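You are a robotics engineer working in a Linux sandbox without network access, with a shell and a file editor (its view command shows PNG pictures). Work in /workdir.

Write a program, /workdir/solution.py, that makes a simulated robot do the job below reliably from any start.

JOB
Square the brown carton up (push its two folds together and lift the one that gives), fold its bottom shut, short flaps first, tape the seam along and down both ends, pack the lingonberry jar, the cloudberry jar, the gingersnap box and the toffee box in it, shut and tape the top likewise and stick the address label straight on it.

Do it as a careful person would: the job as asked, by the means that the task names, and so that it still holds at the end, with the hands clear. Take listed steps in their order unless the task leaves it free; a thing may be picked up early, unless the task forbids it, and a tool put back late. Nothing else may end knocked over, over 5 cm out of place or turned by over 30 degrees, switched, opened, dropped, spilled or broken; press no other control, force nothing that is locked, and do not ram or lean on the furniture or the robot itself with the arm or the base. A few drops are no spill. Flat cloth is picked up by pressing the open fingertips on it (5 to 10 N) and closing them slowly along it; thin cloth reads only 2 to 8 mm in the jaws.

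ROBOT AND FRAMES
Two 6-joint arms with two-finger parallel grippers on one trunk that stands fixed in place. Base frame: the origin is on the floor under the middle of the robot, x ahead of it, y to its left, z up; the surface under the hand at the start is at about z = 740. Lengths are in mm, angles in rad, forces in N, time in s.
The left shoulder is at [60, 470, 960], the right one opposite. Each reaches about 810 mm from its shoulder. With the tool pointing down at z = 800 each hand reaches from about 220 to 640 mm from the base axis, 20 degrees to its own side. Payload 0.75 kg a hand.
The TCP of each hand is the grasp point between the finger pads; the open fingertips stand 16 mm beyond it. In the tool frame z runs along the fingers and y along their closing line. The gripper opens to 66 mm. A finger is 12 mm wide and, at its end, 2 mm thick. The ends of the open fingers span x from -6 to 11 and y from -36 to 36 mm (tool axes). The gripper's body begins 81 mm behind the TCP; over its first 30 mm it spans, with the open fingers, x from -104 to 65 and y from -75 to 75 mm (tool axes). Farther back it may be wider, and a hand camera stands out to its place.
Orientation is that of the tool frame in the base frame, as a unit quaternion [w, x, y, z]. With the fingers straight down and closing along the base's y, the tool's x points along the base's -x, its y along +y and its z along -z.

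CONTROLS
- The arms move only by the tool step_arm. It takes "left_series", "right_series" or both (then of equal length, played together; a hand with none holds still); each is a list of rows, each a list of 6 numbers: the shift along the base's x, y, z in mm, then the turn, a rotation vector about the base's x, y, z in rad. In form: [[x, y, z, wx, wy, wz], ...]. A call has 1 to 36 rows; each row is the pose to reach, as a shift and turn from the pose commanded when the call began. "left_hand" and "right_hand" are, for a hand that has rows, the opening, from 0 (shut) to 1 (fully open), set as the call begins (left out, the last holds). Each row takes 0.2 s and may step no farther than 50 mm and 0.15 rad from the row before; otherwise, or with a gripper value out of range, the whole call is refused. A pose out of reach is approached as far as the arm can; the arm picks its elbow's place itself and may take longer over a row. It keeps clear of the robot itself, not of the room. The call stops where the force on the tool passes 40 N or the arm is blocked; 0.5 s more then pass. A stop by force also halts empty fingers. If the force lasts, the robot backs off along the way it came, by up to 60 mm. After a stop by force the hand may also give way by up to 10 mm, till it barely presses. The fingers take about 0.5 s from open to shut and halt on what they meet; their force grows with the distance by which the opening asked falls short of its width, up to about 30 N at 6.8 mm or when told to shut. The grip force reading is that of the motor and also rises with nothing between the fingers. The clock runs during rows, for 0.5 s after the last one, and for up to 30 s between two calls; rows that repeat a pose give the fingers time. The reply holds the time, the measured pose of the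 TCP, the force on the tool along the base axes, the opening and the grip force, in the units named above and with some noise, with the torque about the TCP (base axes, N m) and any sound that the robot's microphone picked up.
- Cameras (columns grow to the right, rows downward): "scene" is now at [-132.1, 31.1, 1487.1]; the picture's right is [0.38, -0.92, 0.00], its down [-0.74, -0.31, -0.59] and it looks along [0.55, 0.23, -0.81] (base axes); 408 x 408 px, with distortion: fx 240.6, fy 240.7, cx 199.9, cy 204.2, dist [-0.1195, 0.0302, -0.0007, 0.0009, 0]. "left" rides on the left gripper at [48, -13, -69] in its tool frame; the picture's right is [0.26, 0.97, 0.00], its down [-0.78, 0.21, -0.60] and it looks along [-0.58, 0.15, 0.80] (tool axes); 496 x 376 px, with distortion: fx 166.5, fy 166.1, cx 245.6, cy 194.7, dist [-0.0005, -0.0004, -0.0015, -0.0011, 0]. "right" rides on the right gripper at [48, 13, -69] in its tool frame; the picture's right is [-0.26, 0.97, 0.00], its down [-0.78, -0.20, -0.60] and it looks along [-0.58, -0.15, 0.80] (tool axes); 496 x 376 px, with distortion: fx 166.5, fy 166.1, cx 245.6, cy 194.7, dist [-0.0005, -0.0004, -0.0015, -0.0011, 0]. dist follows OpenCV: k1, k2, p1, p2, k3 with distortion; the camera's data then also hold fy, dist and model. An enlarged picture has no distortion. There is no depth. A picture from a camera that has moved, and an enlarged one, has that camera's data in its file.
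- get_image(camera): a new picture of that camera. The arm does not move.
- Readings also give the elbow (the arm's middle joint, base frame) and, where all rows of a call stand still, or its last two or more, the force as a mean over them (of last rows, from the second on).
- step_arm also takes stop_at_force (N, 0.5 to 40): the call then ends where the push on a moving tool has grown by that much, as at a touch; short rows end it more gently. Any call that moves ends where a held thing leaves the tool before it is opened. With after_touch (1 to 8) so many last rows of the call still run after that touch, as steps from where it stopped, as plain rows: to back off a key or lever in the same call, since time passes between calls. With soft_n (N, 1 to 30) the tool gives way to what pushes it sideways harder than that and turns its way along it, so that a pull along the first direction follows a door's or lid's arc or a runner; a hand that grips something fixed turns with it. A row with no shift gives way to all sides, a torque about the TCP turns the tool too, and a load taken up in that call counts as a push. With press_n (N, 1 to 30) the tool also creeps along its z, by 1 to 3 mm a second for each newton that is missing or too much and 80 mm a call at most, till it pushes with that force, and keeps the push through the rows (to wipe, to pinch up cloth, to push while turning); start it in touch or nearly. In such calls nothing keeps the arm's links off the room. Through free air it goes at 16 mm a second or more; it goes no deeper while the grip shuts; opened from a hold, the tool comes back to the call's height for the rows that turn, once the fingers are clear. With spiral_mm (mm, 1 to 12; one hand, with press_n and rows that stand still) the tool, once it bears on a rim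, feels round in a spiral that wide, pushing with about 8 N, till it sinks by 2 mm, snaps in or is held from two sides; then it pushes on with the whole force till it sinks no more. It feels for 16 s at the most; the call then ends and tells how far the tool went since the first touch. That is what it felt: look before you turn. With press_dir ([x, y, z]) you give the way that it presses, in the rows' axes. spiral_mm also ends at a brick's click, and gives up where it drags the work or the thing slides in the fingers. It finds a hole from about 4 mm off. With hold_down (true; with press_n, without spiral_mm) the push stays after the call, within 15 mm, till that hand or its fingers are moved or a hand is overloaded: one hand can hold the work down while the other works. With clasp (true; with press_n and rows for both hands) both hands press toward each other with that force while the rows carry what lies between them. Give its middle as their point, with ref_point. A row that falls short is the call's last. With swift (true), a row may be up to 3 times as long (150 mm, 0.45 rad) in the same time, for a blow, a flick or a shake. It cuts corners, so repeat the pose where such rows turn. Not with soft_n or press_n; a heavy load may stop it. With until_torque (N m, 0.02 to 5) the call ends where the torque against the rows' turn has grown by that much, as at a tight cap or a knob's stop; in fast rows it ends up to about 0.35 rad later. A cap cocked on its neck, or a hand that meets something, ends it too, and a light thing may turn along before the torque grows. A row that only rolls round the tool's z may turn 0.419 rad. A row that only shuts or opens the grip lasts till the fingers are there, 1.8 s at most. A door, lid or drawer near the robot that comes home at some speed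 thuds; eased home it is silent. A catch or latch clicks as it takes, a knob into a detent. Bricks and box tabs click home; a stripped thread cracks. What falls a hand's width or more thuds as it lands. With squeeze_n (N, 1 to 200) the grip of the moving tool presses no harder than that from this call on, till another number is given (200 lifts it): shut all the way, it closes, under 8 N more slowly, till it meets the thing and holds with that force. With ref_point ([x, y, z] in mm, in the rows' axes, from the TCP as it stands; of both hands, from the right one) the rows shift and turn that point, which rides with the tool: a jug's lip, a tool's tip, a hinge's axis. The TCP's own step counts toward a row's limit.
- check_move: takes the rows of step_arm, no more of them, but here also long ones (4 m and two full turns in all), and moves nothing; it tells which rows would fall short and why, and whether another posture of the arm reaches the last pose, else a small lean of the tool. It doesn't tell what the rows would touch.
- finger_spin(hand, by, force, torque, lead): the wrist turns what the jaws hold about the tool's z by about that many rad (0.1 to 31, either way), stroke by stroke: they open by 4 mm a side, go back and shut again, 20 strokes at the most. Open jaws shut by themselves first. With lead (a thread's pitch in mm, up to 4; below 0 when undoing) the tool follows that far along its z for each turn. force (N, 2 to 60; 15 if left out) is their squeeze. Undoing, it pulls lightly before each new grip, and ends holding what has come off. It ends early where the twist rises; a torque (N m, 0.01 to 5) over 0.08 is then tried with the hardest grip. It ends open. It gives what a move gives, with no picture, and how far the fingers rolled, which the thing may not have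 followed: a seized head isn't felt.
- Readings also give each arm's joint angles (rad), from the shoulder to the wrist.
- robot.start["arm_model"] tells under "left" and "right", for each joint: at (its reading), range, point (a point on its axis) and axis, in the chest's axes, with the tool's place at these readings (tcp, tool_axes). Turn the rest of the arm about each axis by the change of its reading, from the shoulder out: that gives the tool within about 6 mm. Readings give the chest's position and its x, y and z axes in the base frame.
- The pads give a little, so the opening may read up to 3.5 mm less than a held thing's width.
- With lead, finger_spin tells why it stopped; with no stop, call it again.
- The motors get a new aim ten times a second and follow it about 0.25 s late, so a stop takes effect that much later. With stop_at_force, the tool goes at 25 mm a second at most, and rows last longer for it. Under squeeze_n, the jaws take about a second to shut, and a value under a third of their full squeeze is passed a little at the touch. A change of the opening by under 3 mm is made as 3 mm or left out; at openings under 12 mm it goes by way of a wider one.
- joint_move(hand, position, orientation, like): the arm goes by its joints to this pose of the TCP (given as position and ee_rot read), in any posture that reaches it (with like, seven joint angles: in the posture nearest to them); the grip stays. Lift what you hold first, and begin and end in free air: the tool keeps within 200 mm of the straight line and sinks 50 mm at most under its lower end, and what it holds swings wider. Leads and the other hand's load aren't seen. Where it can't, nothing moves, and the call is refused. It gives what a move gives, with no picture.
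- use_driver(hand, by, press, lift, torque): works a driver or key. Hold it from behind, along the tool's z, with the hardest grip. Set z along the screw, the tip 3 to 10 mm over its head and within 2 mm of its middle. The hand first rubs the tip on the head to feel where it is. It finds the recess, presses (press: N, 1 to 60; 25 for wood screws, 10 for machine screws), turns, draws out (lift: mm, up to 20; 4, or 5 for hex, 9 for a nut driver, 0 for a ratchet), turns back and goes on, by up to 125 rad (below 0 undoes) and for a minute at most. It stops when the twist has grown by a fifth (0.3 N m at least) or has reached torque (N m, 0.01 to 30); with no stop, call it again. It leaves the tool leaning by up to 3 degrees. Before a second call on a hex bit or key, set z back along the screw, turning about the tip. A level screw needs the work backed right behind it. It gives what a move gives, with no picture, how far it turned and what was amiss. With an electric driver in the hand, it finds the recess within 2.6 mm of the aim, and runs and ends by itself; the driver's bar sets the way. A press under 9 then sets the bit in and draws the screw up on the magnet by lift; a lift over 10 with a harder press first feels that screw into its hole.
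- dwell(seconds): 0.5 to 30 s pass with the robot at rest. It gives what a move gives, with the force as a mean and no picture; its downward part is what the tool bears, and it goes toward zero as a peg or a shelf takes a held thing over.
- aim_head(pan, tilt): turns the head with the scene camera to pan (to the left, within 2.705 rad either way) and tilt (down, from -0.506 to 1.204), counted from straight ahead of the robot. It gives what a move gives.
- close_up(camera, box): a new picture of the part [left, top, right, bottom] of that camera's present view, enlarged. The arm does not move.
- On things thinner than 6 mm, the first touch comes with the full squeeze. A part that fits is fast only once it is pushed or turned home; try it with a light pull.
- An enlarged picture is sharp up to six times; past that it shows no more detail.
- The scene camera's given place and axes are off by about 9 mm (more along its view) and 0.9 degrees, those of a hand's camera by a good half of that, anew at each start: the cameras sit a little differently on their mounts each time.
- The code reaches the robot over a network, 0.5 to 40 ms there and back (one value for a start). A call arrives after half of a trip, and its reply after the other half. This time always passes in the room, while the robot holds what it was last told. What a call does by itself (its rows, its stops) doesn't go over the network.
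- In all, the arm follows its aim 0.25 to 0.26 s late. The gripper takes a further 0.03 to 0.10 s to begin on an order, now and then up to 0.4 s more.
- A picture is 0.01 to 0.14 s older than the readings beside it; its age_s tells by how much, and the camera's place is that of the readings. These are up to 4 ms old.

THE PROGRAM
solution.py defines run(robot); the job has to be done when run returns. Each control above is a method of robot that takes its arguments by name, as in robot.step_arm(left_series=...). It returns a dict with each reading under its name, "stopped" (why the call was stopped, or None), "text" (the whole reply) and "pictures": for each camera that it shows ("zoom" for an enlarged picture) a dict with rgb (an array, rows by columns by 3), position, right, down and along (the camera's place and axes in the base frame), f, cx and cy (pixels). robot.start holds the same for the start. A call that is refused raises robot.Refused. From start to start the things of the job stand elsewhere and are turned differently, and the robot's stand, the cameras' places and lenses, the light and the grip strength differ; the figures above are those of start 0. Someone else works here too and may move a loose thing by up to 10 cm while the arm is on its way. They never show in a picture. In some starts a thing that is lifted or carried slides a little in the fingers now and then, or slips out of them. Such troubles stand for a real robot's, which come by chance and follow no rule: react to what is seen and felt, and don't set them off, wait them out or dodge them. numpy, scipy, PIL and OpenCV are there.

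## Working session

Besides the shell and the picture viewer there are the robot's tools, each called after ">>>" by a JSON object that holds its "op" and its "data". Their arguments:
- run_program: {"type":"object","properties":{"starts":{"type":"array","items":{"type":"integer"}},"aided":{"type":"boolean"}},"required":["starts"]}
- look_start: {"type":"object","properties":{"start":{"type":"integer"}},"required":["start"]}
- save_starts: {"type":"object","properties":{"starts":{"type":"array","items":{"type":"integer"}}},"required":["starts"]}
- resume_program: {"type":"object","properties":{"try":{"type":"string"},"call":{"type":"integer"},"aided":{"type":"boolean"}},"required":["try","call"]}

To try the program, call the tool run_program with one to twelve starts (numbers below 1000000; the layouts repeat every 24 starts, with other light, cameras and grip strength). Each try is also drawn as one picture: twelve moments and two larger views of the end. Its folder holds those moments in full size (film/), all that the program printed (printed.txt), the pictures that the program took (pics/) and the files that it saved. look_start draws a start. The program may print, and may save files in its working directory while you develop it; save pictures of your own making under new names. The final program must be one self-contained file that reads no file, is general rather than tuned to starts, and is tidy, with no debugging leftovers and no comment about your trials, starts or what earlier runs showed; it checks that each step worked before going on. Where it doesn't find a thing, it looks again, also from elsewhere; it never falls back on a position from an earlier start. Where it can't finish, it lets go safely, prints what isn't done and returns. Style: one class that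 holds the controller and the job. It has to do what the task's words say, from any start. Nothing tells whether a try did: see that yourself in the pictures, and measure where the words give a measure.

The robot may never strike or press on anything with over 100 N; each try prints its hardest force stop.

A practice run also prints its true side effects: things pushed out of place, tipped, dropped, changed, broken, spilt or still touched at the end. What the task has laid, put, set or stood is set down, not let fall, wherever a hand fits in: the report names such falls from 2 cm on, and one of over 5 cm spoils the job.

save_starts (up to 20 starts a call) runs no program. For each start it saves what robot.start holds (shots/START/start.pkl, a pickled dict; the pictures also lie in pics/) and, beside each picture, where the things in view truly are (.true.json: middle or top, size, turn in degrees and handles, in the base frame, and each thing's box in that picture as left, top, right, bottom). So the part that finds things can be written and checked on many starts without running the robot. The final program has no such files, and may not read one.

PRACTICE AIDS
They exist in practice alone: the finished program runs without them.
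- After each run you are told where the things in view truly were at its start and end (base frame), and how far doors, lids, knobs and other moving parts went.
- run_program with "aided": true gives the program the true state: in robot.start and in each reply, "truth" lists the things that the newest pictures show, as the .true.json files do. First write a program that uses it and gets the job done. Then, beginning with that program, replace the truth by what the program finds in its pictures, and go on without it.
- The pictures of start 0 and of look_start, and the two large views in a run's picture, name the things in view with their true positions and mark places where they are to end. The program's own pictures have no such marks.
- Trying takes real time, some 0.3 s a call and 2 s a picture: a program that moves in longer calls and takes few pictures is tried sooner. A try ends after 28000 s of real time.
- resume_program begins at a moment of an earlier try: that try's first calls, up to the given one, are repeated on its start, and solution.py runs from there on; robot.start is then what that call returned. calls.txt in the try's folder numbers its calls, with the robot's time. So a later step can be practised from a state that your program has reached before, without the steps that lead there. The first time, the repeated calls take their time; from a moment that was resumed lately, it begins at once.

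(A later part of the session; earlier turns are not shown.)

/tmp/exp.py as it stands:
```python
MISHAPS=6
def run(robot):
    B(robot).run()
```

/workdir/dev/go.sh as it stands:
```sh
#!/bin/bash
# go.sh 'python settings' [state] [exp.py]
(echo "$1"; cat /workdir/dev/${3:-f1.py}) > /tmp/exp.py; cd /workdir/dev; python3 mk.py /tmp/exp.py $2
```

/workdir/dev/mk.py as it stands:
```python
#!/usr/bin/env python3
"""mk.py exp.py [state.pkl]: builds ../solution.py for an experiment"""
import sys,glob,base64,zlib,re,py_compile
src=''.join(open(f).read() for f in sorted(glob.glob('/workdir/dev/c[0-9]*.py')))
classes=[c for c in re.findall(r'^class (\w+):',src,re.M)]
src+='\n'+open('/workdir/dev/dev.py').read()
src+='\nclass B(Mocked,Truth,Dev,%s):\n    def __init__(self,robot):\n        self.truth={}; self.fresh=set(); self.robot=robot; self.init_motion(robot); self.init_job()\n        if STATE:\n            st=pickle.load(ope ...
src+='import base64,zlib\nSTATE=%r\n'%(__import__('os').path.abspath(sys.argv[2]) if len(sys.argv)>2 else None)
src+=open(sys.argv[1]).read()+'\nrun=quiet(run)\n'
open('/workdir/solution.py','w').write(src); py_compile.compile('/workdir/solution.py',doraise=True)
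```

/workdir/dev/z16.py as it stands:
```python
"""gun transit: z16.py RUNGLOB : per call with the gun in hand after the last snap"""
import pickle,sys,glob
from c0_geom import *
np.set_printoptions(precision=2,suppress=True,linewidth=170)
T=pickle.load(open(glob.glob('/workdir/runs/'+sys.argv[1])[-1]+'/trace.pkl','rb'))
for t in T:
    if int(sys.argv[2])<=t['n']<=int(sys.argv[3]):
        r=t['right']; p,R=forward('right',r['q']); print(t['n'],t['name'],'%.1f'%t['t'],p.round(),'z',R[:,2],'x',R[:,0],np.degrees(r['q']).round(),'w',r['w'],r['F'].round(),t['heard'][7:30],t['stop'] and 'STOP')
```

View /workdir/pics/m.png

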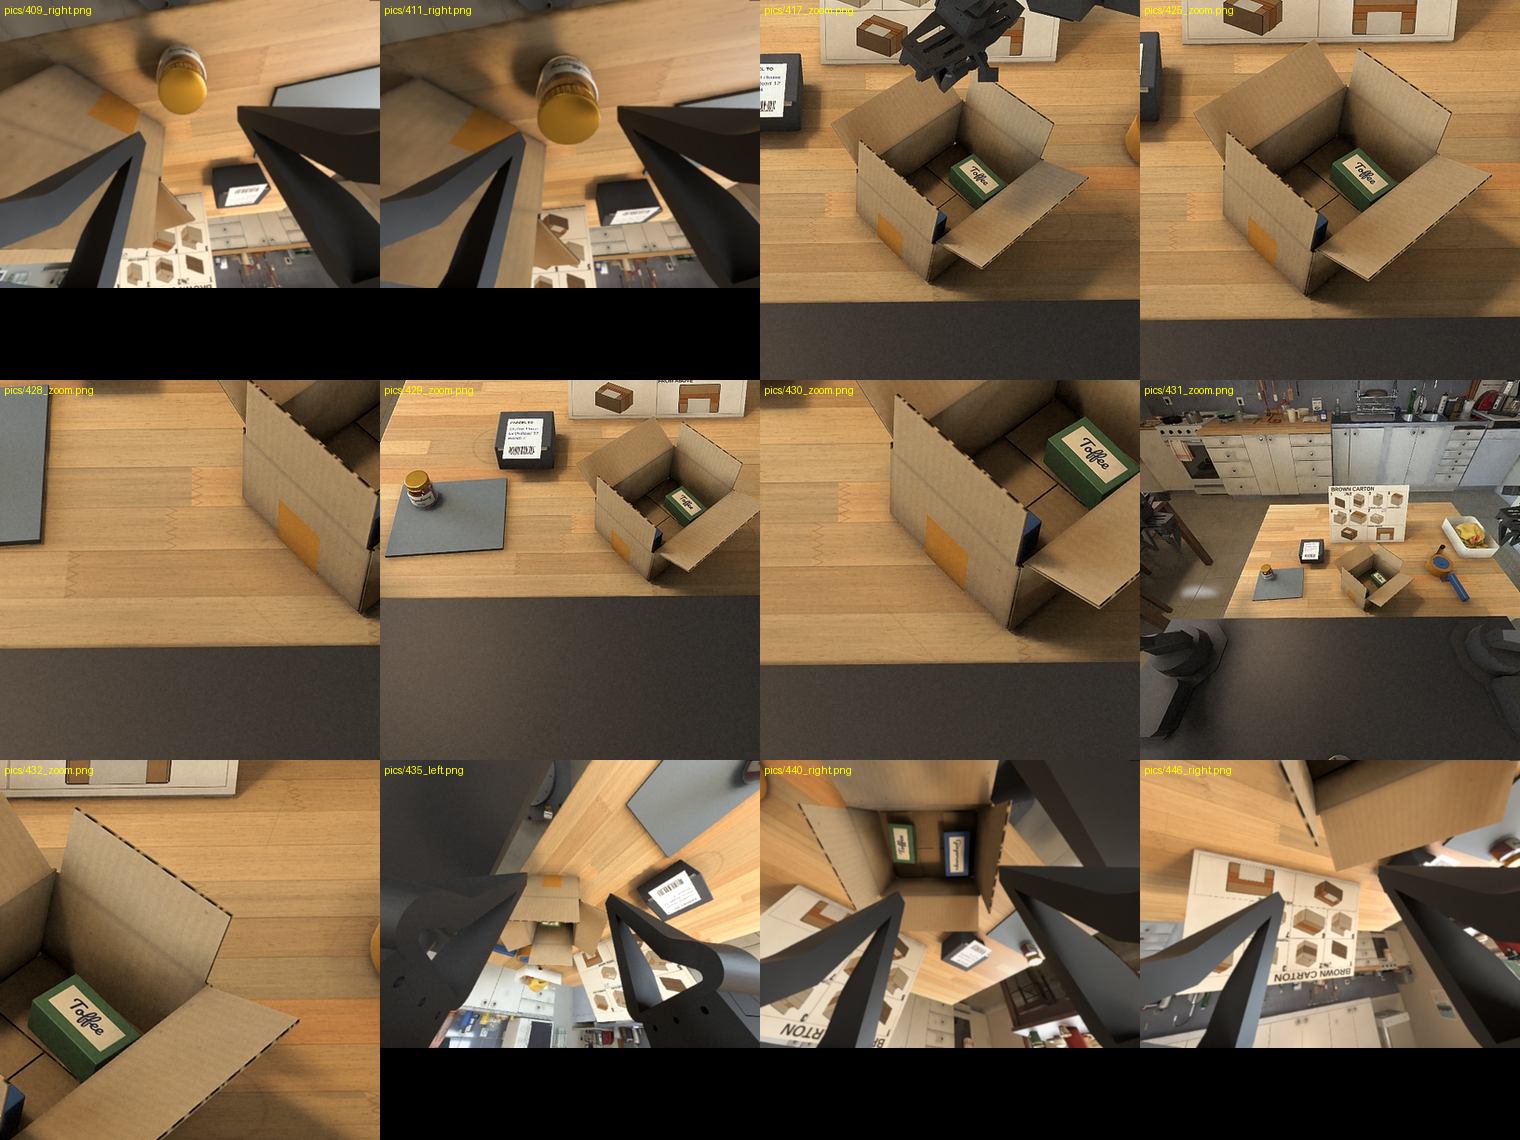

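```bash
cd /workdir/dev; ./go.sh 'MISHAPS=4'; sed -n 1,60p dev.py | cut -c1-220
```

```text
import pickle, time, json, os
np.set_printoptions(precision=1, suppress=True, linewidth=170)
TRACE=[]
class Dev:
    n=0
    def call(self,name,**k):
        self.n+=1
        try: r=super().call(name,**k)
        except self.robot.Refused as e: print('REFUSED',name,str(e)[:200]); raise
        if not hasattr(self,'truth'): self.truth={}
        self.take_truth(r)
        if 'left_position' in r: TRACE.append(dict(n=self.n,name=name,t=r['time_s'],stop=r['stopped'],heard=self.heard(),floor=(self.carton or {}).get('floor'),**{h:dict(q=self.joints(h),aim=self.aim[h].copy(),read=self.
        if r.get('stopped'): print('STOP',self.n,r['stopped'][:90])
        for l in r['text'].split('\n'):
            if not l.startswith(('time_s','left_','right_','chest','head pan','left joints','right joints','picture','truth','taken','stops so far','stopped in')) and 'heard: rip' not in l and 'times; it has' not in l an
        return r
    def take_truth(self,r):
        if r.get('truth'):
            self.fresh=set()
            for t in r['truth']:
                if getattr(self,'gauge',None):
                    a,d=self.gauge; t=dict(t); f=lambda p:[round(float(v),1) for v in rz(a)@vec(*p)+d]
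                    if 'centre' in t: t['centre']=f(t['centre'])
                    if 'yaw' in t: t['yaw']=round(t['yaw']+a,1)
                    if t.get('handles'): t['handles']=[f(h) for h in t['handles']]
                k=t['name'].replace('brown carton ','').replace('brown ',''); self.truth[k]=t; self.fresh.add(k)
    def free_way(self,hand,goal,*a):
        t=time.time(); w=super().free_way(hand,goal,*a)
        if getattr(self,'verbose',0) or time.time()-t>3: print('   way',hand,'%.1fs'%(time.time()-t),*[np.degrees(q).round().astype(int) for q in [self.aim[hand]]+w])
        return w
    def show(self,*hs,tag=''):
        for h in hs:
            p,R=self.pose(h)
            print(self.n,tag,h[0],'p',p,'lag',self.lag(h),'rot',np.degrees(turn_of(self.aimed(h)[1]@R.T)),'F',np.round(self.reading[h+'_ft_force']),'w',self.width(h),self.reading[h+'_gripper_force'])
    def dump(self,name):
        pickle.dump({k:v for k,v in self.__dict__.items() if k not in('robot','reading','heard','ties','log','last','choose') and not callable(v)},open(name+'.pkl','wb'))
LEAF={0:(175,116,318,117),1:(241,96,385,83),2:(185,92,325,71),3:(218,71,362,50),4:(215,94,357,80),5:(216,85,357,86),6:(218,64,358,80),7:(234,104,378,84),8:(233,55,372,90),9:(215,87,357,89),10:(210,107,348,81),11:(184,105
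class Truth:
    """perception stand-ins"""
    def note(s,name,score,frame):
        k={'label':'address label','gun':'blue tape gun','board':'preserve board'}.get(name,name); t=s.truth.get(k)
        if 'jar' in k and t: t=min([s.truth[j] for j in ITEMS[2:]],key=lambda t:np.linalg.norm(frame[0]-t['centre']))
        if s.joint_error['left'].any() and score<0.55 and name!='board': print('  ',name[:8],'%.2f'%score,*([(frame[0]-t['centre'])[:2],'' if 'jar' in k else round(wrap(yaw_of(frame)-t['yaw'],180),1)] if t else [frame[0]
    def set_gauge(s):
        P=[(s.things[n][0][:2],vec(*s.truth[k]['centre'][:2])) for n,k in (('carton','carton'),('label','address label'),('gun','blue tape gun'),('toffee box',)*2,('gingersnap box',)*2) if n in s.things and k in s.truth]
        A,Bq=map(np.array,zip(*P)); f=lambda x:(Bq@rz(x[0])[:2,:2].T+x[1:]-A).ravel()
        x=least_squares(f,np.zeros(3),loss='cauchy').x; s.gauge=(x[0],vec(*x[1:],0))
    def mock(s): return type(s.robot).__name__=='Mock'
    def true_world(s,i):
        T=s.truth; fr=lambda t:(vec(*t['centre']),rz(t['yaw']))
        s.set_thing('board',fr(T['preserve board'])); s.things['label']=fr(T['address label'])
        s.things.update({k:fr(T[k]) for k in ITEMS})
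        for k in ITEMS: s.world[k]=item_boxes(k,s.things[k])
        if 'address label' in T: s.world['label']=placed(fr(T['address label']),[block((-60,-35,-75),(60,85,0)),block((-38,-57,-2),(38,0,0))])
        s.things['gun']=fr(T['blue tape gun']); s.world['gun']=placed(s.things['gun'],GUN)
        u=LEAF[i]; p,q=vec(900-3*u[1],700-3*u[0],TABLE),vec(900-3*u[3],700-3*u[2],TABLE)
        s.world['leaflet']=placed(((p+q)/2,rz(bearing(q-p))@rx(-15)),[block((-215,0,0),(215,20,280))])
    def true_carton(s):
        T=s.truth; c=T['carton']; yaw=c['yaw']; x,y,z=c['centre']
        t=[T[k]['now'] for k in('right wall','left wall') if k in s.fresh] or [T.get('left wall',{'now':88})['now']]; t=t[0]
```

>>> {"op": "run_program", "data": {"starts": [269,275,299,323], "aided": true}}

```text
start 269: the program ran to its end; ended at 1222 s after 684 calls; force stops 0; side effects: none; picture: runs/134_start269/film.png
truly, at the start (base frame, mm): brown carton middle [440.0, -160.0, 742.0], turned -99.0 degrees; lingonberry jar middle [428.0, 331.0, 781.0], turned -86.0 degrees; brown carton inside top [396.0, -153.0, 813.0], turned -99.0 degrees; cloudberry jar middle [436.0, 221.0, 781.0], turned -86.0 degrees; gingersnap box middle [342.0, 325.0, 768.0], turned -86.0 degrees; toffee box middle [349.0, 215.0, 765.0], turned -86.0 degrees; address label middle [534.0, 130.0, 815.0], turned -90.0 degrees; preserve board middle [390.0, 273.0, 744.0], turned -86.0 degrees; brown carton left bottom flap middle [363.0, -117.0, 748.0], turned to 0.0 degrees (shut 90.0, open 0.0); brown carton front bottom flap middle [355.0, -147.0, 742.0], turned to 0.0 degrees (shut 90.0, open 0.0); brown carton left wall middle [445.0, -130.0, 748.0], turned to 2.0 degrees (shut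 90.0, open 0.0); label feeder middle [560.0, 130.0, 777.0], turned -90.0 degrees; brown carton back bottom flap middle [334.0, -285.0, 751.0], turned to 0.0 degrees (shut 90.0, open 0.0); brown carton back wall middle [419.0, -298.0, 751.0], turned to 178.0 degrees (shut 90.0, open 0.0); brown carton left top flap middle [526.0, -142.0, 748.0], turned to 0.0 degrees (shut 90.0, open 0.0); brown carton front top flap middle [526.0, -173.0, 742.0], turned to 0.0 degrees (shut 90.0, open 0.0)
truly, at the end (base frame, mm): brown carton middle [396.0, -90.0, 792.0], turned -53.0 degrees; address label middle [312.0, -148.0, 845.0], turned -144.0 degrees; brown carton right top flap middle [378.0, -188.0, 839.0], turned to 89.9 degrees (shut 90.0, open 0.0); preserve board middle [390.0, 273.0, 744.0], turned -86.0 degrees; brown carton right wall middle [400.0, -216.0, 792.0], turned to 88.2 degrees (shut 90.0, open 0.0); brown carton back top flap middle [311.0, -158.0, 843.0], turned to 90.3 degrees (shut 90.0, open 0.0)
truly, parts that move: brown carton left bottom flap turns from 90 (shut) to 0 (open) degrees: 0 at the start, -2.2 to 149.6 on the way, 89.7 at the end; brown carton front bottom flap turns from 90 (shut) to 0 (open) degrees: 0 at the start, -1.5 to 90.4 on the way, 90 at the end; brown carton left wall turns from 90 (shut) to 0 (open) degrees: 2 at the start, 2 to 135.1 on the way, 88.2 at the end; brown carton back bottom flap turns from 90 (shut) to 0 (open) degrees: 0 at the start, -1.7 to 90.5 on the way, 90 at the end; brown carton back wall turns from 90 (shut) to 0 (open) degrees: 178 at the start, 45 to 178 on the way, 91.8 at the end; brown carton left top flap turns from 90 (shut) to 0 (open) degrees: 0 at the start, 0 to 132.2 on the way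, 89.9 at the end; brown carton front top flap turns from 90 (shut) to 0 (open) degrees: 0 at the start, -103.4 to 90.9 on the way, 90.2 at the end; brown carton back top flap turns from 90 (shut) to 0 (open) degrees: 0 at the start, -112.4 to 90.5 on the way, 90.3 at the end
END

start 275: the program ran to its end; ended at 381 s after 263 calls; force stops 2, the hardest at 44 N; side effects: none; picture: runs/134_start275/film.png
truly, at the start (base frame, mm): brown carton middle [335.0, -137.0, 742.0], turned -113.0 degrees; lingonberry jar middle [312.0, 190.0, 781.0], turned -89.0 degrees; brown carton inside top [294.0, -120.0, 813.0], turned -113.0 degrees; cloudberry jar middle [314.0, 80.0, 781.0], turned -89.0 degrees; gingersnap box middle [225.0, 189.0, 768.0], turned -89.0 degrees; toffee box middle [227.0, 79.0, 765.0], turned -89.0 degrees; address label middle [427.0, 140.0, 815.0], turned -93.0 degrees; label feeder middle [452.0, 138.0, 777.0], turned -93.0 degrees; preserve board middle [271.0, 134.0, 744.0], turned -89.0 degrees; brown carton left bottom flap middle [271.0, -77.0, 748.0], turned to 0.0 degrees (shut 90.0, open 0.0); brown carton front bottom flap middle [255.0, -103.0, 742.0], turned to 0.0 degrees (shut 90.0, open 0.0); brown carton left wall middle [346.0, -109.0, 748.0], turned to 2.0 degrees (shut 90.0, open 0.0); brown carton left top flap middle [422.0, -141.0, 748.0], turned to 0.0 degrees (shut 90.0, open 0.0); brown carton back bottom flap middle [201.0, -232.0, 751.0], turned to 0.0 degrees (shut 90.0, open 0.0); brown carton front top flap middle [414.0, -171.0, 742.0], turned to 0.0 degrees (shut 90.0, open 0.0); brown carton back wall middle [280.0, -266.0, 751.0], turned to 178.0 degrees (shut 90.0, open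 0.0)
truly, at the end (base frame, mm): brown carton middle [408.0, -100.0, 742.0], turned -105.0 degrees; lingonberry jar middle [311.0, 197.0, 781.0], turned -88.0 degrees; brown carton inside top [365.0, -89.0, 813.0], turned -105.0 degrees; cloudberry jar middle [316.0, 87.0, 781.0], turned -88.0 degrees; gingersnap box middle [225.0, 194.0, 768.0], turned -88.0 degrees; toffee box middle [229.0, 84.0, 765.0], turned -88.0 degrees; address label middle [427.0, 140.0, 815.0], turned -93.0 degrees; blue tape gun middle [374.0, -538.0, 769.0], turned 11.0 degrees; brown carton right wall middle [366.0, -262.0, 765.0], turned to 19.5 degrees (shut 90.0, open 0.0); brown carton back wall middle [375.0, -228.0, 792.0], turned to 160.5 degrees (shut 90.0, open 0.0); brown carton right bottom flap middle [286.0, -241.0, 765.0], turned to -0.1 degrees (shut 90.0, open 0.0); brown carton right top flap middle [446.0, -282.0, 765.0], turned to -0.0 degrees (shut 90.0, open 0.0); yellow t-shirt middle [557.0, -669.0, 781.0], its own corners (two of the hem, then the upper outer ends) [[561.0, -733.0, 745.0], [561.0, -680.0, 745.0], [660.0, -649.0, 745.0], [481.0, -726.0, 745.0]], the middle of its top edge [568.0, -604.0, 746.0], 18% lying open; brown carton back bottom flap middle [291.0, -206.0, 792.0], turned to 0.0 degrees (shut 90.0, open 0.0); brown carton back top flap middle [459.0, -250.0, 792.0], turned to 0.0 degrees (shut 90.0, open 0.0)
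truly, parts that move: brown carton left bottom flap turns from 90 (shut) to 0 (open) degrees: 0 at the start, 0 to 0 on the way, 0 at the end; brown carton front bottom flap turns from 90 (shut) to 0 (open) degrees: 0 at the start, 0 to 0.8 on the way, 0.8 at the end; brown carton left wall turns from 90 (shut) to 0 (open) degrees: 2 at the start, 2 to 59.7 on the way, 36.4 at the end; brown carton left top flap turns from 90 (shut) to 0 (open) degrees: 0 at the start, 0 to 0 on the way, 0 at the end; brown carton back bottom flap turns from 90 (shut) to 0 (open) degrees: 0 at the start, 0 to 0 on the way, 0 at the end; brown carton front top flap turns from 90 (shut) to 0 (open) degrees: 0 at the start, 0 to 0.2 on the way, 0.1 at the end; brown carton back wall turns from 90 (shut) to 0 (open) degrees: 178 at the start, 120.3 to 178 on the way, 160.5 at the end; brown carton back top flap turns from 90 (shut) to 0 (open) degrees: 0 at the start, 0 to 0 on the way, 0 at the end
END

start 299: the program ran to its end; ended at 1244 s after 657 calls; force stops 0; side effects: none; picture: runs/134_start299/film.png
truly, at the start (base frame, mm): brown carton middle [335.0, -137.0, 742.0], turned -113.0 degrees; lingonberry jar middle [312.0, 190.0, 781.0], turned -89.0 degrees; brown carton inside top [294.0, -120.0, 813.0], turned -113.0 degrees; cloudberry jar middle [314.0, 80.0, 781.0], turned -89.0 degrees; gingersnap box middle [225.0, 189.0, 768.0], turned -89.0 degrees; toffee box middle [227.0, 79.0, 765.0], turned -89.0 degrees; address label middle [427.0, 140.0, 815.0], turned -93.0 degrees; brown carton left wall middle [346.0, -109.0, 748.0], turned to 2.0 degrees (shut 90.0, open 0.0); brown carton left bottom flap middle [271.0, -77.0, 748.0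], turned to 0.0 degrees (shut 90.0, open 0.0); brown carton left top flap middle [422.0, -141.0, 748.0], turned to 0.0 degrees (shut 90.0, open 0.0); brown carton front bottom flap middle [255.0, -103.0, 742.0], turned to 0.0 degrees (shut 90.0, open 0.0); brown carton front top flap middle [414.0, -171.0, 742.0], turned to 0.0 degrees (shut 90.0, open 0.0); brown carton back wall middle [280.0, -266.0, 751.0], turned to 178.0 degrees (shut 90.0, open 0.0); brown carton back bottom flap middle [201.0, -232.0, 751.0], turned to 0.0 degrees (shut 90.0, open 0.0); brown carton back top flap middle [360.0, -300.0, 751.0], turned to 0.0 degrees (shut 90.0, open 0.0); label feeder middle [452.0, 138.0, 777.0], turned -93.0 degrees
truly, at the end (base frame, mm): brown carton middle [412.0, -91.0, 792.0], turned -55.0 degrees; lingonberry jar middle [333.0, -152.0, 776.0], turned -36.0 degrees; address label middle [333.0, -148.0, 845.0], turned -146.0 degrees; blue tape gun middle [374.0, -433.0, 769.0], turned 12.0 degrees; brown carton right top flap middle [391.0, -190.0, 839.0], turned to 89.9 degrees (shut 90.0, open 0.0); yellow t-shirt middle [557.0, -669.0, 781.0], its own corners (two of the hem, then the upper outer ends) [[561.0, -733.0, 745.0], [561.0, -680.0, 745.0], [660.0, -649.0, 745.0], [481.0, -726.0, 745.0]], the middle of its top edge [568.0, -604.0, 746.0], 18% lying open; brown carton right wall middle [413.0, -218.0, 792.0], turned to 87.2 degrees (shut 90.0, open 0.0); brown carton back top flap middle [327.0, -158.0, 843.0], turned to 90.2 degrees (shut 90.0, open 0.0)
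truly, parts that move: brown carton left wall turns from 90 (shut) to 0 (open) degrees: 2 at the start, 2 to 135 on the way, 87.2 at the end; brown carton left bottom flap turns from 90 (shut) to 0 (open) degrees: 0 at the start, 0 to 153.6 on the way, 89.7 at the end; brown carton left top flap turns from 90 (shut) to 0 (open) degrees: 0 at the start, -3.5 to 131.5 on the way, 89.9 at the end; brown carton front bottom flap turns from 90 (shut) to 0 (open) degrees: 0 at the start, -4.4 to 90.4 on the way, 90 at the end; brown carton front top flap turns from 90 (shut) to 0 (open) degrees: 0 at the start, -101.4 to 90.8 on the way, 90.2 at the end; brown carton back wall turns from 90 (shut) to 0 (open) degrees: 178 at the start, 45 to 178 on the way, 92.8 at the end; brown carton back bottom flap turns from 90 (shut) to 0 (open) degrees: 0 at the start, -1.4 to 90.4 on the way, 90 at the end; brown carton back top flap turns from 90 (shut) to 0 (open) degrees: 0 at the start, -113.5 to 90.4 on the way, 90.2 at the end
END

start 323: the program ran to its end; ended at 1227 s after 645 calls; force stops 0; side effects: none; picture: runs/134_start323/film.png
truly, at the start (base frame, mm): brown carton middle [335.0, -137.0, 742.0], turned -113.0 degrees; lingonberry jar middle [312.0, 190.0, 781.0], turned -89.0 degrees; brown carton inside top [294.0, -120.0, 813.0], turned -113.0 degrees; cloudberry jar middle [314.0, 80.0, 781.0], turned -89.0 degrees; gingersnap box middle [225.0, 189.0, 768.0], turned -89.0 degrees; toffee box middle [227.0, 79.0, 765.0], turned -89.0 degrees; address label middle [427.0, 140.0, 815.0], turned -93.0 degrees; brown carton left wall middle [346.0, -109.0, 748.0], turned to 2.0 degrees (shut 90.0, open 0.0); brown carton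 left bottom flap middle [271.0, -77.0, 748.0], turned to 0.0 degrees (shut 90.0, open 0.0); brown carton left top flap middle [422.0, -141.0, 748.0], turned to 0.0 degrees (shut 90.0, open 0.0); brown carton front bottom flap middle [255.0, -103.0, 742.0], turned to 0.0 degrees (shut 90.0, open 0.0); brown carton front top flap middle [414.0, -171.0, 742.0], turned to 0.0 degrees (shut 90.0, open 0.0); brown carton back wall middle [280.0, -266.0, 751.0], turned to 178.0 degrees (shut 90.0, open 0.0); brown carton back bottom flap middle [201.0, -232.0, 751.0], turned to 0.0 degrees (shut 90.0, open 0.0); brown carton back top flap middle [360.0, -300.0, 751.0], turned to 0.0 degrees (shut 90.0, open 0.0); label feeder middle [452.0, 138.0, 777.0], turned -93.0 degrees
truly, at the end (base frame, mm): brown carton middle [411.0, -94.0, 792.0], turned -56.0 degrees; lingonberry jar middle [330.0, -154.0, 776.0], turned -35.0 degrees; address label middle [330.0, -149.0, 845.0], turned -148.0 degrees; blue tape gun middle [374.0, -434.0, 769.0], turned 11.0 degrees; brown carton right top flap middle [389.0, -193.0, 839.0], turned to 89.9 degrees (shut 90.0, open 0.0); yellow t-shirt middle [557.0, -669.0, 781.0], its own corners (two of the hem, then the upper outer ends) [[561.0, -733.0, 745.0], [561.0, -680.0, 745.0], [660.0, -649.0, 745.0], [481.0, -726.0, 745.0]], the middle of its top edge [568.0, -604.0, 746.0], 18% lying open; brown carton right wall middle [410.0, -221.0, 792.0], turned to 87.2 degrees (shut 90.0, open 0.0); brown carton back top flap middle [325.0, -160.0, 843.0], turned to 90.3 degrees (shut 90.0, open 0.0)
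truly, parts that move: brown carton left wall turns from 90 (shut) to 0 (open) degrees: 2 at the start, 2 to 135.1 on the way, 87.2 at the end; brown carton left bottom flap turns from 90 (shut) to 0 (open) degrees: 0 at the start, -4.4 to 154.9 on the way, 89.7 at the end; brown carton left top flap turns from 90 (shut) to 0 (open) degrees: 0 at the start, -3.3 to 132 on the way, 89.9 at the end; brown carton front bottom flap turns from 90 (shut) to 0 (open) degrees: 0 at the start, -5.7 to 90.4 on the way, 90 at the end; brown carton front top flap turns from 90 (shut) to 0 (open) degrees: 0 at the start, -105.9 to 90.8 on the way, 90.2 at the end; brown carton back wall turns from 90 (shut) to 0 (open) degrees: 178 at the start, 45 to 178 on the way, 92.8 at the end; brown carton back bottom flap turns from 90 (shut) to 0 (open) degrees: 0 at the start, -2.2 to 90.5 on the way, 90 at the end; brown carton back top flap turns from 90 (shut) to 0 (open) degrees: 0 at the start, -113.6 to 90.5 on the way, 90.3 at the end
END
```

```bash
cd /workdir; cat runs/134_start275/log.txt | cut -c1-190 | tail -45; grep -B3 -A12 'STOP\|Mishap' runs/134_start269/log.txt | cut -c1-170 | head -70; cat dev/z22.py
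```

```text
   pick square the carton up 6 {'left': (25, 62, 20), 'right': (25, 55, 0)}
STOP 136 stopped in row 6 (right hand): the force on the tool passed its limit at 44 N (the reading
153   opened [0.21, 0.17, 0.18]  err [41. -1.] -1 tilt 0 lean 5 [0. 0. 0. 0.]
161 261s carton 450 0.63 [410. -99.] -111 lean 5 [-9. -2.  5.  3.] | err [-2.  2.] 0 tilt 0 lean 5 [0. 0. 0. 0.]
== 161 drag 261s cpu 47
175 280s carton 450 0.63 [ 400. -152.] -109 lean 5 [-7.  1.  5.  3.] | err [-1.  3.] 1 tilt 0 lean 4 [0. 0. 0. 0.]
== 175 square_up 280s cpu 47
208   opened [0.3, 0.47, 0.47]  err [11.  0.] 1 tilt 0 lean 37 [0. 0. 0. 0.]
  >> 210 the left wrist leant on something, up to 14 N
STOP 211 stopped in row 5 (left hand): the force on the tool passed its limit at 40 N (the readings
  >> 211 the left wrist leant on something, up to 21 N
218 350s carton 450 0.63 [408. -97.] -104 lean 20 [-8. -3.  4.  3.] | err [-1.  2.] 1 tilt 0 lean 20 [0. 0. 0. 0.]
== 218 square_up 350s cpu 49
   pick square the carton up -23 {'left': (-25, 66, 38), 'right': (-25, 55, 0)}
Mishap: there is no room to square the carton up.
227 360s carton 450 0.63 [408. -97.] -104 lean 20 [-8. -3.  4.  3.] | err [-1.  2.] 1 tilt 0 lean 20 [0. 0. 0. 0.]
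228    see15 gun 0.88 [ 373. -535.] [1. 0. 0.] 0 tilt 0
229    see15 label 0.82 [424. 145.] [-0.  3.  0.] 0 tilt 0
230    see15 toffee 0.82 [227.  88.] [-0.  1.  0.] 1 tilt 0
231    see15 ginger 0.73 [221. 198.] [-1.  1.  0.] 1 tilt 0
232    see15 cloudb 0.91 [313.  91.] [-0.  2.  0.]  tilt 0
233    see15 lingon 0.93 [308. 201.] [-1.  2.  0.]  tilt 0
== 233 square_up 360s cpu 50
   pick square the carton up -23 {'left': (-25, 66, 38), 'right': (-25, 55, 0)}
Mishap: there is no room to square the carton up.
242 371s carton 450 0.63 [408. -97.] -104 lean 20 [-8. -3.  4.  3.] | err [-1.  2.] 1 tilt 0 lean 20 [0. 0. 0. 0.]
243    see15 gun 0.88 [ 373. -535.] [1. 0. 0.] 0 tilt 0
244    see15 label 0.82 [424. 145.] [-0.  2.  0.] 0 tilt 0
245    see15 toffee 0.82 [226.  88.] [-0.  1.  0.] 1 tilt 0
246    see15 ginger 0.73 [221. 198.] [-1.  1.  0.] 1 tilt 0
247    see15 cloudb 0.92 [313.  91.] [-1.  2.  0.]  tilt 0
248    see15 lingon 0.93 [308. 201.] [-0.  2.  0.]  tilt 0
== 248 square_up 371s cpu 50
   pick square the carton up -23 {'left': (-25, 66, 38), 'right': (-25, 55, 0)}
Mishap: there is no room to square the carton up.
257 381s carton 450 0.63 [408. -97.] -104 lean 20 [-8. -3.  4.  4.] | err [-1.  2.] 1 tilt 0 lean 20 [0. 0. 0. 0.]
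258    see15 gun 0.88 [ 373. -535.] [1. 0. 0.] 0 tilt 0
259    see15 label 0.82 [424. 145.] [-0.  2.  0.] 0 tilt 0
260    see15 toffee 0.82 [226.  88.] [-0.  1.  0.] 1 tilt 0
261    see15 ginger 0.74 [221. 198.] [-1.  1.  0.] 1 tilt 0
262    see15 cloudb 0.92 [313.  91.] [-1.  2.  0.]  tilt 0
263    see15 lingon 0.93 [308. 201.] [-0.  2.  0.]  tilt 0
== 263 square_up 381s cpu 51
Not done: square the carton up, shut and tape the bottom, pack the gingersnap box, pack the toffee box, pack the lingonberry jar, pack the cloudberry jar, shut and tape the top, stick the la
END
429    see15 lingon 0.93 [429. 326.] [-0. -1.  0.]  tilt 0
431    confirm lingon 0.77 [428. 326.] [-2. -1.  0.]  tilt 0
433    confirm lingon 0.73 [428. 326.] [-2. -0.  0.]  tilt 0
STOP 436 stopped in row 8 (left hand): the held thing left the tool; the commanded pose is now the 
Mishap: the lingonberry jar has slipped out.
447 793s carton 450 0.55 [ 361. -142.] -52 lean 92 [-66.   2. -59.  -1.] | err [2. 3.] 0 tilt 90 lean 92 [-65.  -0. -59.   0.]
448    see15 gun 0.90 [ 419. -510.] [-1.  3.  0.] 0 tilt 0
449    see15 label 0.84 [534. 125.] [1. 0. 0.] 0 tilt 0
450    see15 lingon 0.93 [426. 329.] [ 0. -1.  0.]  tilt 0
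== 450 pack 793s cpu 39
451    see15 lingon 0.92 [426. 329.] [ 0. -1.  0.]  tilt 0
453    confirm lingon 0.73 [425. 328.] [-1. -1.  0.]  tilt 0
455    confirm lingon 0.70 [423. 329.] [-2. -0.  0.]  tilt 0
465    set lingon left [-149.   21.   33.] -112 tilt 0
== 466 pack 819s cpu 39
467    see15 lingon 0.83 [289. -12.] [ 1. -1.  0.]  tilt 0
469    confirm lingon 0.57 [290. -11.] [2. 1. 0.]  tilt 0
--
  >> 579 heard: snap
580   grasp 0.26 turn -23 err [ -8. -29.  66.] w 23.5
580   grasp 0.30 turn 40 err [ -31.  -29. -115.] w 23.5
STOP 584 stopped in row 1 (right hand): the held thing left the tool; the commanded pose is now the
  >> 584 heard: thud
Mishap: the tape gun has slipped out.
595 1083s carton 450 0.55 [ 347. -151.] -51 lean 90 [90. 90. 90. 90.] | err [1. 1.] 0 tilt 90 lean 92 [90. 90. 90. 90.]
596    see15 gun 0.04 [ 406. -517.]
598    see150 gun 0.09 [ 329. -370.]
600    see600 gun 0.60 [661. -24.]
602    see170 gun 0.16 [ 596. -656.]
604    see170 gun 0.18 [ 498. -665.]
606    see170 gun 0.23 [ 612. -663.]
608    see170 gun 0.19 [ 422. -215.]
610    see170 gun 0.22 [ 694. -240.]
612    see170 gun 0.34 [ 377. -252.]
614    see170 gun 0.39 [620. -37.]
617    see170 gun 0.17 [478.  50.]
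"""both hands in the carton's floor frame: z22.py RUN statefile from to"""
import sys,glob,pickle
exec(open('z9.py').read().split("def replay")[0])
np.set_printoptions(precision=0,suppress=True,linewidth=200)
D=glob.glob('/workdir/runs/'+sys.argv[1])[-1]
S=pickle.load(open(D+'/'+sys.argv[2],'rb')); fl=S['carton']['floor']; print(S['carton']['upper'],S['carton']['lean'])
for t in pickle.load(open(D+'/trace.pkl','rb')):
    if int(sys.argv[3])<=t['n']<=int(sys.argv[4]):
        o=''
        for h in HANDS:
            r=t[h]; p,R=relative(fl,forward(h,r['q'])); o+=' | %s tip %s w %.0f F %s'%(h[0],p+R@TOE,r['w'],r['F']@fl[1])
        print(t['n'],o,t['heard'][7:30],t['stop'] and 'STOP')
```

```bash
cd /workdir; sed -n '/STOP 584/,$p' runs/134_start269/log.txt | cut -c1-170 | sed -n '14,50p'; head -32 runs/134_start275/log.txt | cut -c1-170; cd dev; python3 z16.py '134_start269' 574 586 | cut -c1-170; P=../runs/134_start269/pics;  ls $P | grep -v json | sort -n | tail -42 | tr '\n' ' '
```

```text
614    see170 gun 0.39 [620. -37.]
617    see170 gun 0.17 [478.  50.]
619    see170 gun 0.34 [692. -37.] [ 16.  -8. -24.] 12 tilt 129
621    see170 gun 0.16 [446. 429.]
623    see170 gun 0.19 [720. 184.]
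625    see170 gun 0.19 [523. 558.]
627    see170 gun 0.19 [743. 521.]
629    see15 label 0.84 [534. 126.] [1. 0. 0.] 0 tilt 0
== 633 label 1126s cpu 53
634    see15 label 0.84 [534. 125.] [1. 0. 0.] 0 tilt 0
   pick lay the label on 6 (0, 20, -90)
643   feeder 0.01
644   slip 0.85 [4. 2. 0.] 0.3 [ 1.  2. -2.]
683 1222s carton 450 0.51 [ 337. -137.] -54 lean 90 [90. 90. 90. 90.] | err [-1.  1.] -0 tilt 90 lean 92 [90. 90. 90. 90.]
684   label 0.99 [ -3. -30. 106.] 0 (array([ -6., -31., 105.]), -91, 0)
The carton is packed, taped and labelled.
END
== 42 move_gun_aside 56s cpu 16
43    see15 gun 0.87 [ 376. -430.] [-0. -0.  0.] 0 tilt 0
46    confirm gun 0.44 [ 376. -430.] [-0. -0.  0.] 1 tilt 0
48    confirm gun 0.33 [ 375. -431.] [-1. -0.  0.] 0 tilt 0
54   grasp 0.54 turn 3 err [ 3. -3. -2.] w 21.8
56   grasp 0.61 turn 4 err [ 4. -3. -2.] w 21.8
64    see15 gun 0.87 [ 373. -535.] [1. 0. 0.] 0 tilt 0
65 97s carton 450 0.57 [ 336. -135.] -113 lean 2 [ 6.  1. -3.  5.] | err [-1.  3.] 0 tilt 0 lean 2 [0. 0. 0. 0.]
== 65 drag 97s cpu 45 plan 28
78 144s carton 450 0.61 [ 393. -149.] -111 lean 3 [-6. -1.  3.  2.] | err [-1.  2.] -0 tilt 0 lean 2 [0. 0. 0. 0.]
== 78 square_up 144s cpu 46
110   opened [0.35, 0.25, 0.22]  err [21.  2.] 3 tilt 5 lean 21 [0. 0. 0. 0.]
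117 202s carton 450 0.61 [ 391. -138.] -112 lean 5 [-8.  2.  5.  3.] | err [-1.  2.] 0 tilt 0 lean 5 [0. 0. 0. 0.]
== 117 square_up 202s cpu 46
   pick square the carton up 6 {'left': (25, 62, 20), 'right': (25, 55, 0)}
STOP 136 stopped in row 6 (right hand): the force on the tool passed its limit at 44 N (the reading
153   opened [0.21, 0.17, 0.18]  err [41. -1.] -1 tilt 0 lean 5 [0. 0. 0. 0.]
161 261s carton 450 0.63 [410. -99.] -111 lean 5 [-9. -2.  5.  3.] | err [-2.  2.] 0 tilt 0 lean 5 [0. 0. 0. 0.]
== 161 drag 261s cpu 47
175 280s carton 450 0.63 [ 400. -152.] -109 lean 5 [-7.  1.  5.  3.] | err [-1.  3.] 1 tilt 0 lean 4 [0. 0. 0. 0.]
== 175 square_up 280s cpu 47
208   opened [0.3, 0.47, 0.47]  err [11.  0.] 1 tilt 0 lean 37 [0. 0. 0. 0.]
  >> 210 the left wrist leant on something, up to 14 N
STOP 211 stopped in row 5 (left hand): the force on the tool passed its limit at 40 N (the readings
  >> 211 the left wrist leant on something, up to 21 N
218 350s carton 450 0.63 [408. -97.] -104 lean 20 [-8. -3.  4.  3.] | err [-1.  2.] 1 tilt 0 lean 20 [0. 0. 0. 0.]
== 218 square_up 350s cpu 49
   pick square the carton up -23 {'left': (-25, 66, 38), 'right': (-25, 55, 0)}
Mishap: there is no room to square the carton up.
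227 360s carton 450 0.63 [408. -97.] -104 lean 20 [-8. -3.  4.  3.] | err [-1.  2.] 1 tilt 0 lean 20 [0. 0. 0. 0.]
228    see15 gun 0.88 [ 373. -535.] [1. 0. 0.] 0 tilt 0
229    see15 label 0.82 [424. 145.] [-0.  3.  0.] 0 tilt 0
574 step_arm 1035.5 [201.  76. 889.] z [ 0.79  0.56 -0.25] x [ 0.5  -0.82 -0.28] [  92.   38.   99.   75.  -57. -116.] w 23.5 [-6.  2.  7.] snap, rip None
575 step_arm 1036.8 [186.  91. 889.] z [ 0.78  0.58 -0.25] x [ 0.49 -0.81 -0.33] [  94.   39.   96.   76.  -57. -115.] w 23.5 [  1. -12.   2.]  None
576 step_arm 1038.5 [186.  91. 890.] z [ 0.78  0.58 -0.25] x [ 0.49 -0.81 -0.33] [  94.   39.   96.   76.  -57. -115.] w 23.5 [  1. -11.   1.]  None
577 step_arm 1040.0 [186.  92. 889.] z [ 0.78  0.58 -0.25] x [ 0.49 -0.81 -0.33] [  94.   40.   96.   76.  -57. -115.] w 23.5 [ 1. -9.  1.]  None
578 step_arm 1044.5 [185.  92. 890.] z [ 0.78  0.58 -0.25] x [ 0.49 -0.81 -0.33] [  94.   40.   96.   76.  -57. -115.] w 23.5 [ 0. -7. -0.]  None
579 step_arm 1048.4 [ 171.   77. 1053.] z [ 0.8   0.6  -0.02] x [ 0.53 -0.73 -0.43] [  97.   23.   98.   75.  -64. -121.] w 23.5 [  0.   0. -11.] snap None
581 step_arm 1054.9 [ 391.   31. 1059.] z [ 0.66  0.68 -0.32] x [-0.58  0.18 -0.79] [ 61.  15.  96.  82. -14. -44.] w 21.9 [-1.  3. -9.]  None
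582 joint_move 1056.2 [ 473.  -50. 1103.] z [ 0.54  0.79 -0.29] x [-0.82  0.57  0.02] [41. 11. 95. 84. 14.  3.] w 21.9 [ 2.  2. -9.]  None
583 step_arm 1064.1 [ 443. -430. 1137.] z [ 0.17  0.95 -0.27] x [0.82 0.01 0.57] [-23.   5.  97.  72.  99. 129.] w 14.9 [2. 1. 2.]  None
584 step_arm 1064.9 [ 442. -432. 1137.] z [ 0.17  0.95 -0.27] x [0.82 0.01 0.57] [-23.   5.  97.  72.  99. 129.] w 0.0 [-2.  0. -1.] thud STOP
585 step_arm 1067.7 [ 384. -517.  917.] z [-0.03  0.91 -0.41] x [1.   0.04 0.01] [-35.  26. 108.  47.  97. 125.] w 0.0 [ 3. -2.  4.]  None
563_zoom.png 564_zoom.png 567_right.png 568_zoom.png 570_right.png 571_zoom.png 576_right.png 582_zoom.png 586_right.png 587_zoom.png 622_right.png 636_right.png 642_zoom.png 651_zoom.png 652_zoom.png 653_zoom.png 654_zoom.png 655_zoom.png 656_zoom.png 658_right.png 660_right.png 662_right.png 664_right.png 666_right.png 668_right.png 670_right.png 674_left.png 676_left.png 678_left.png 680_left.png 682_left.png 684_left.png 686_zoom.png 687_zoom.png 689_right.png 691_zoom.png 694_zoom.png 700_zoom.png 701_zoom.png 702_zoom.png 741_zoom.png 742_zoom.png 
```

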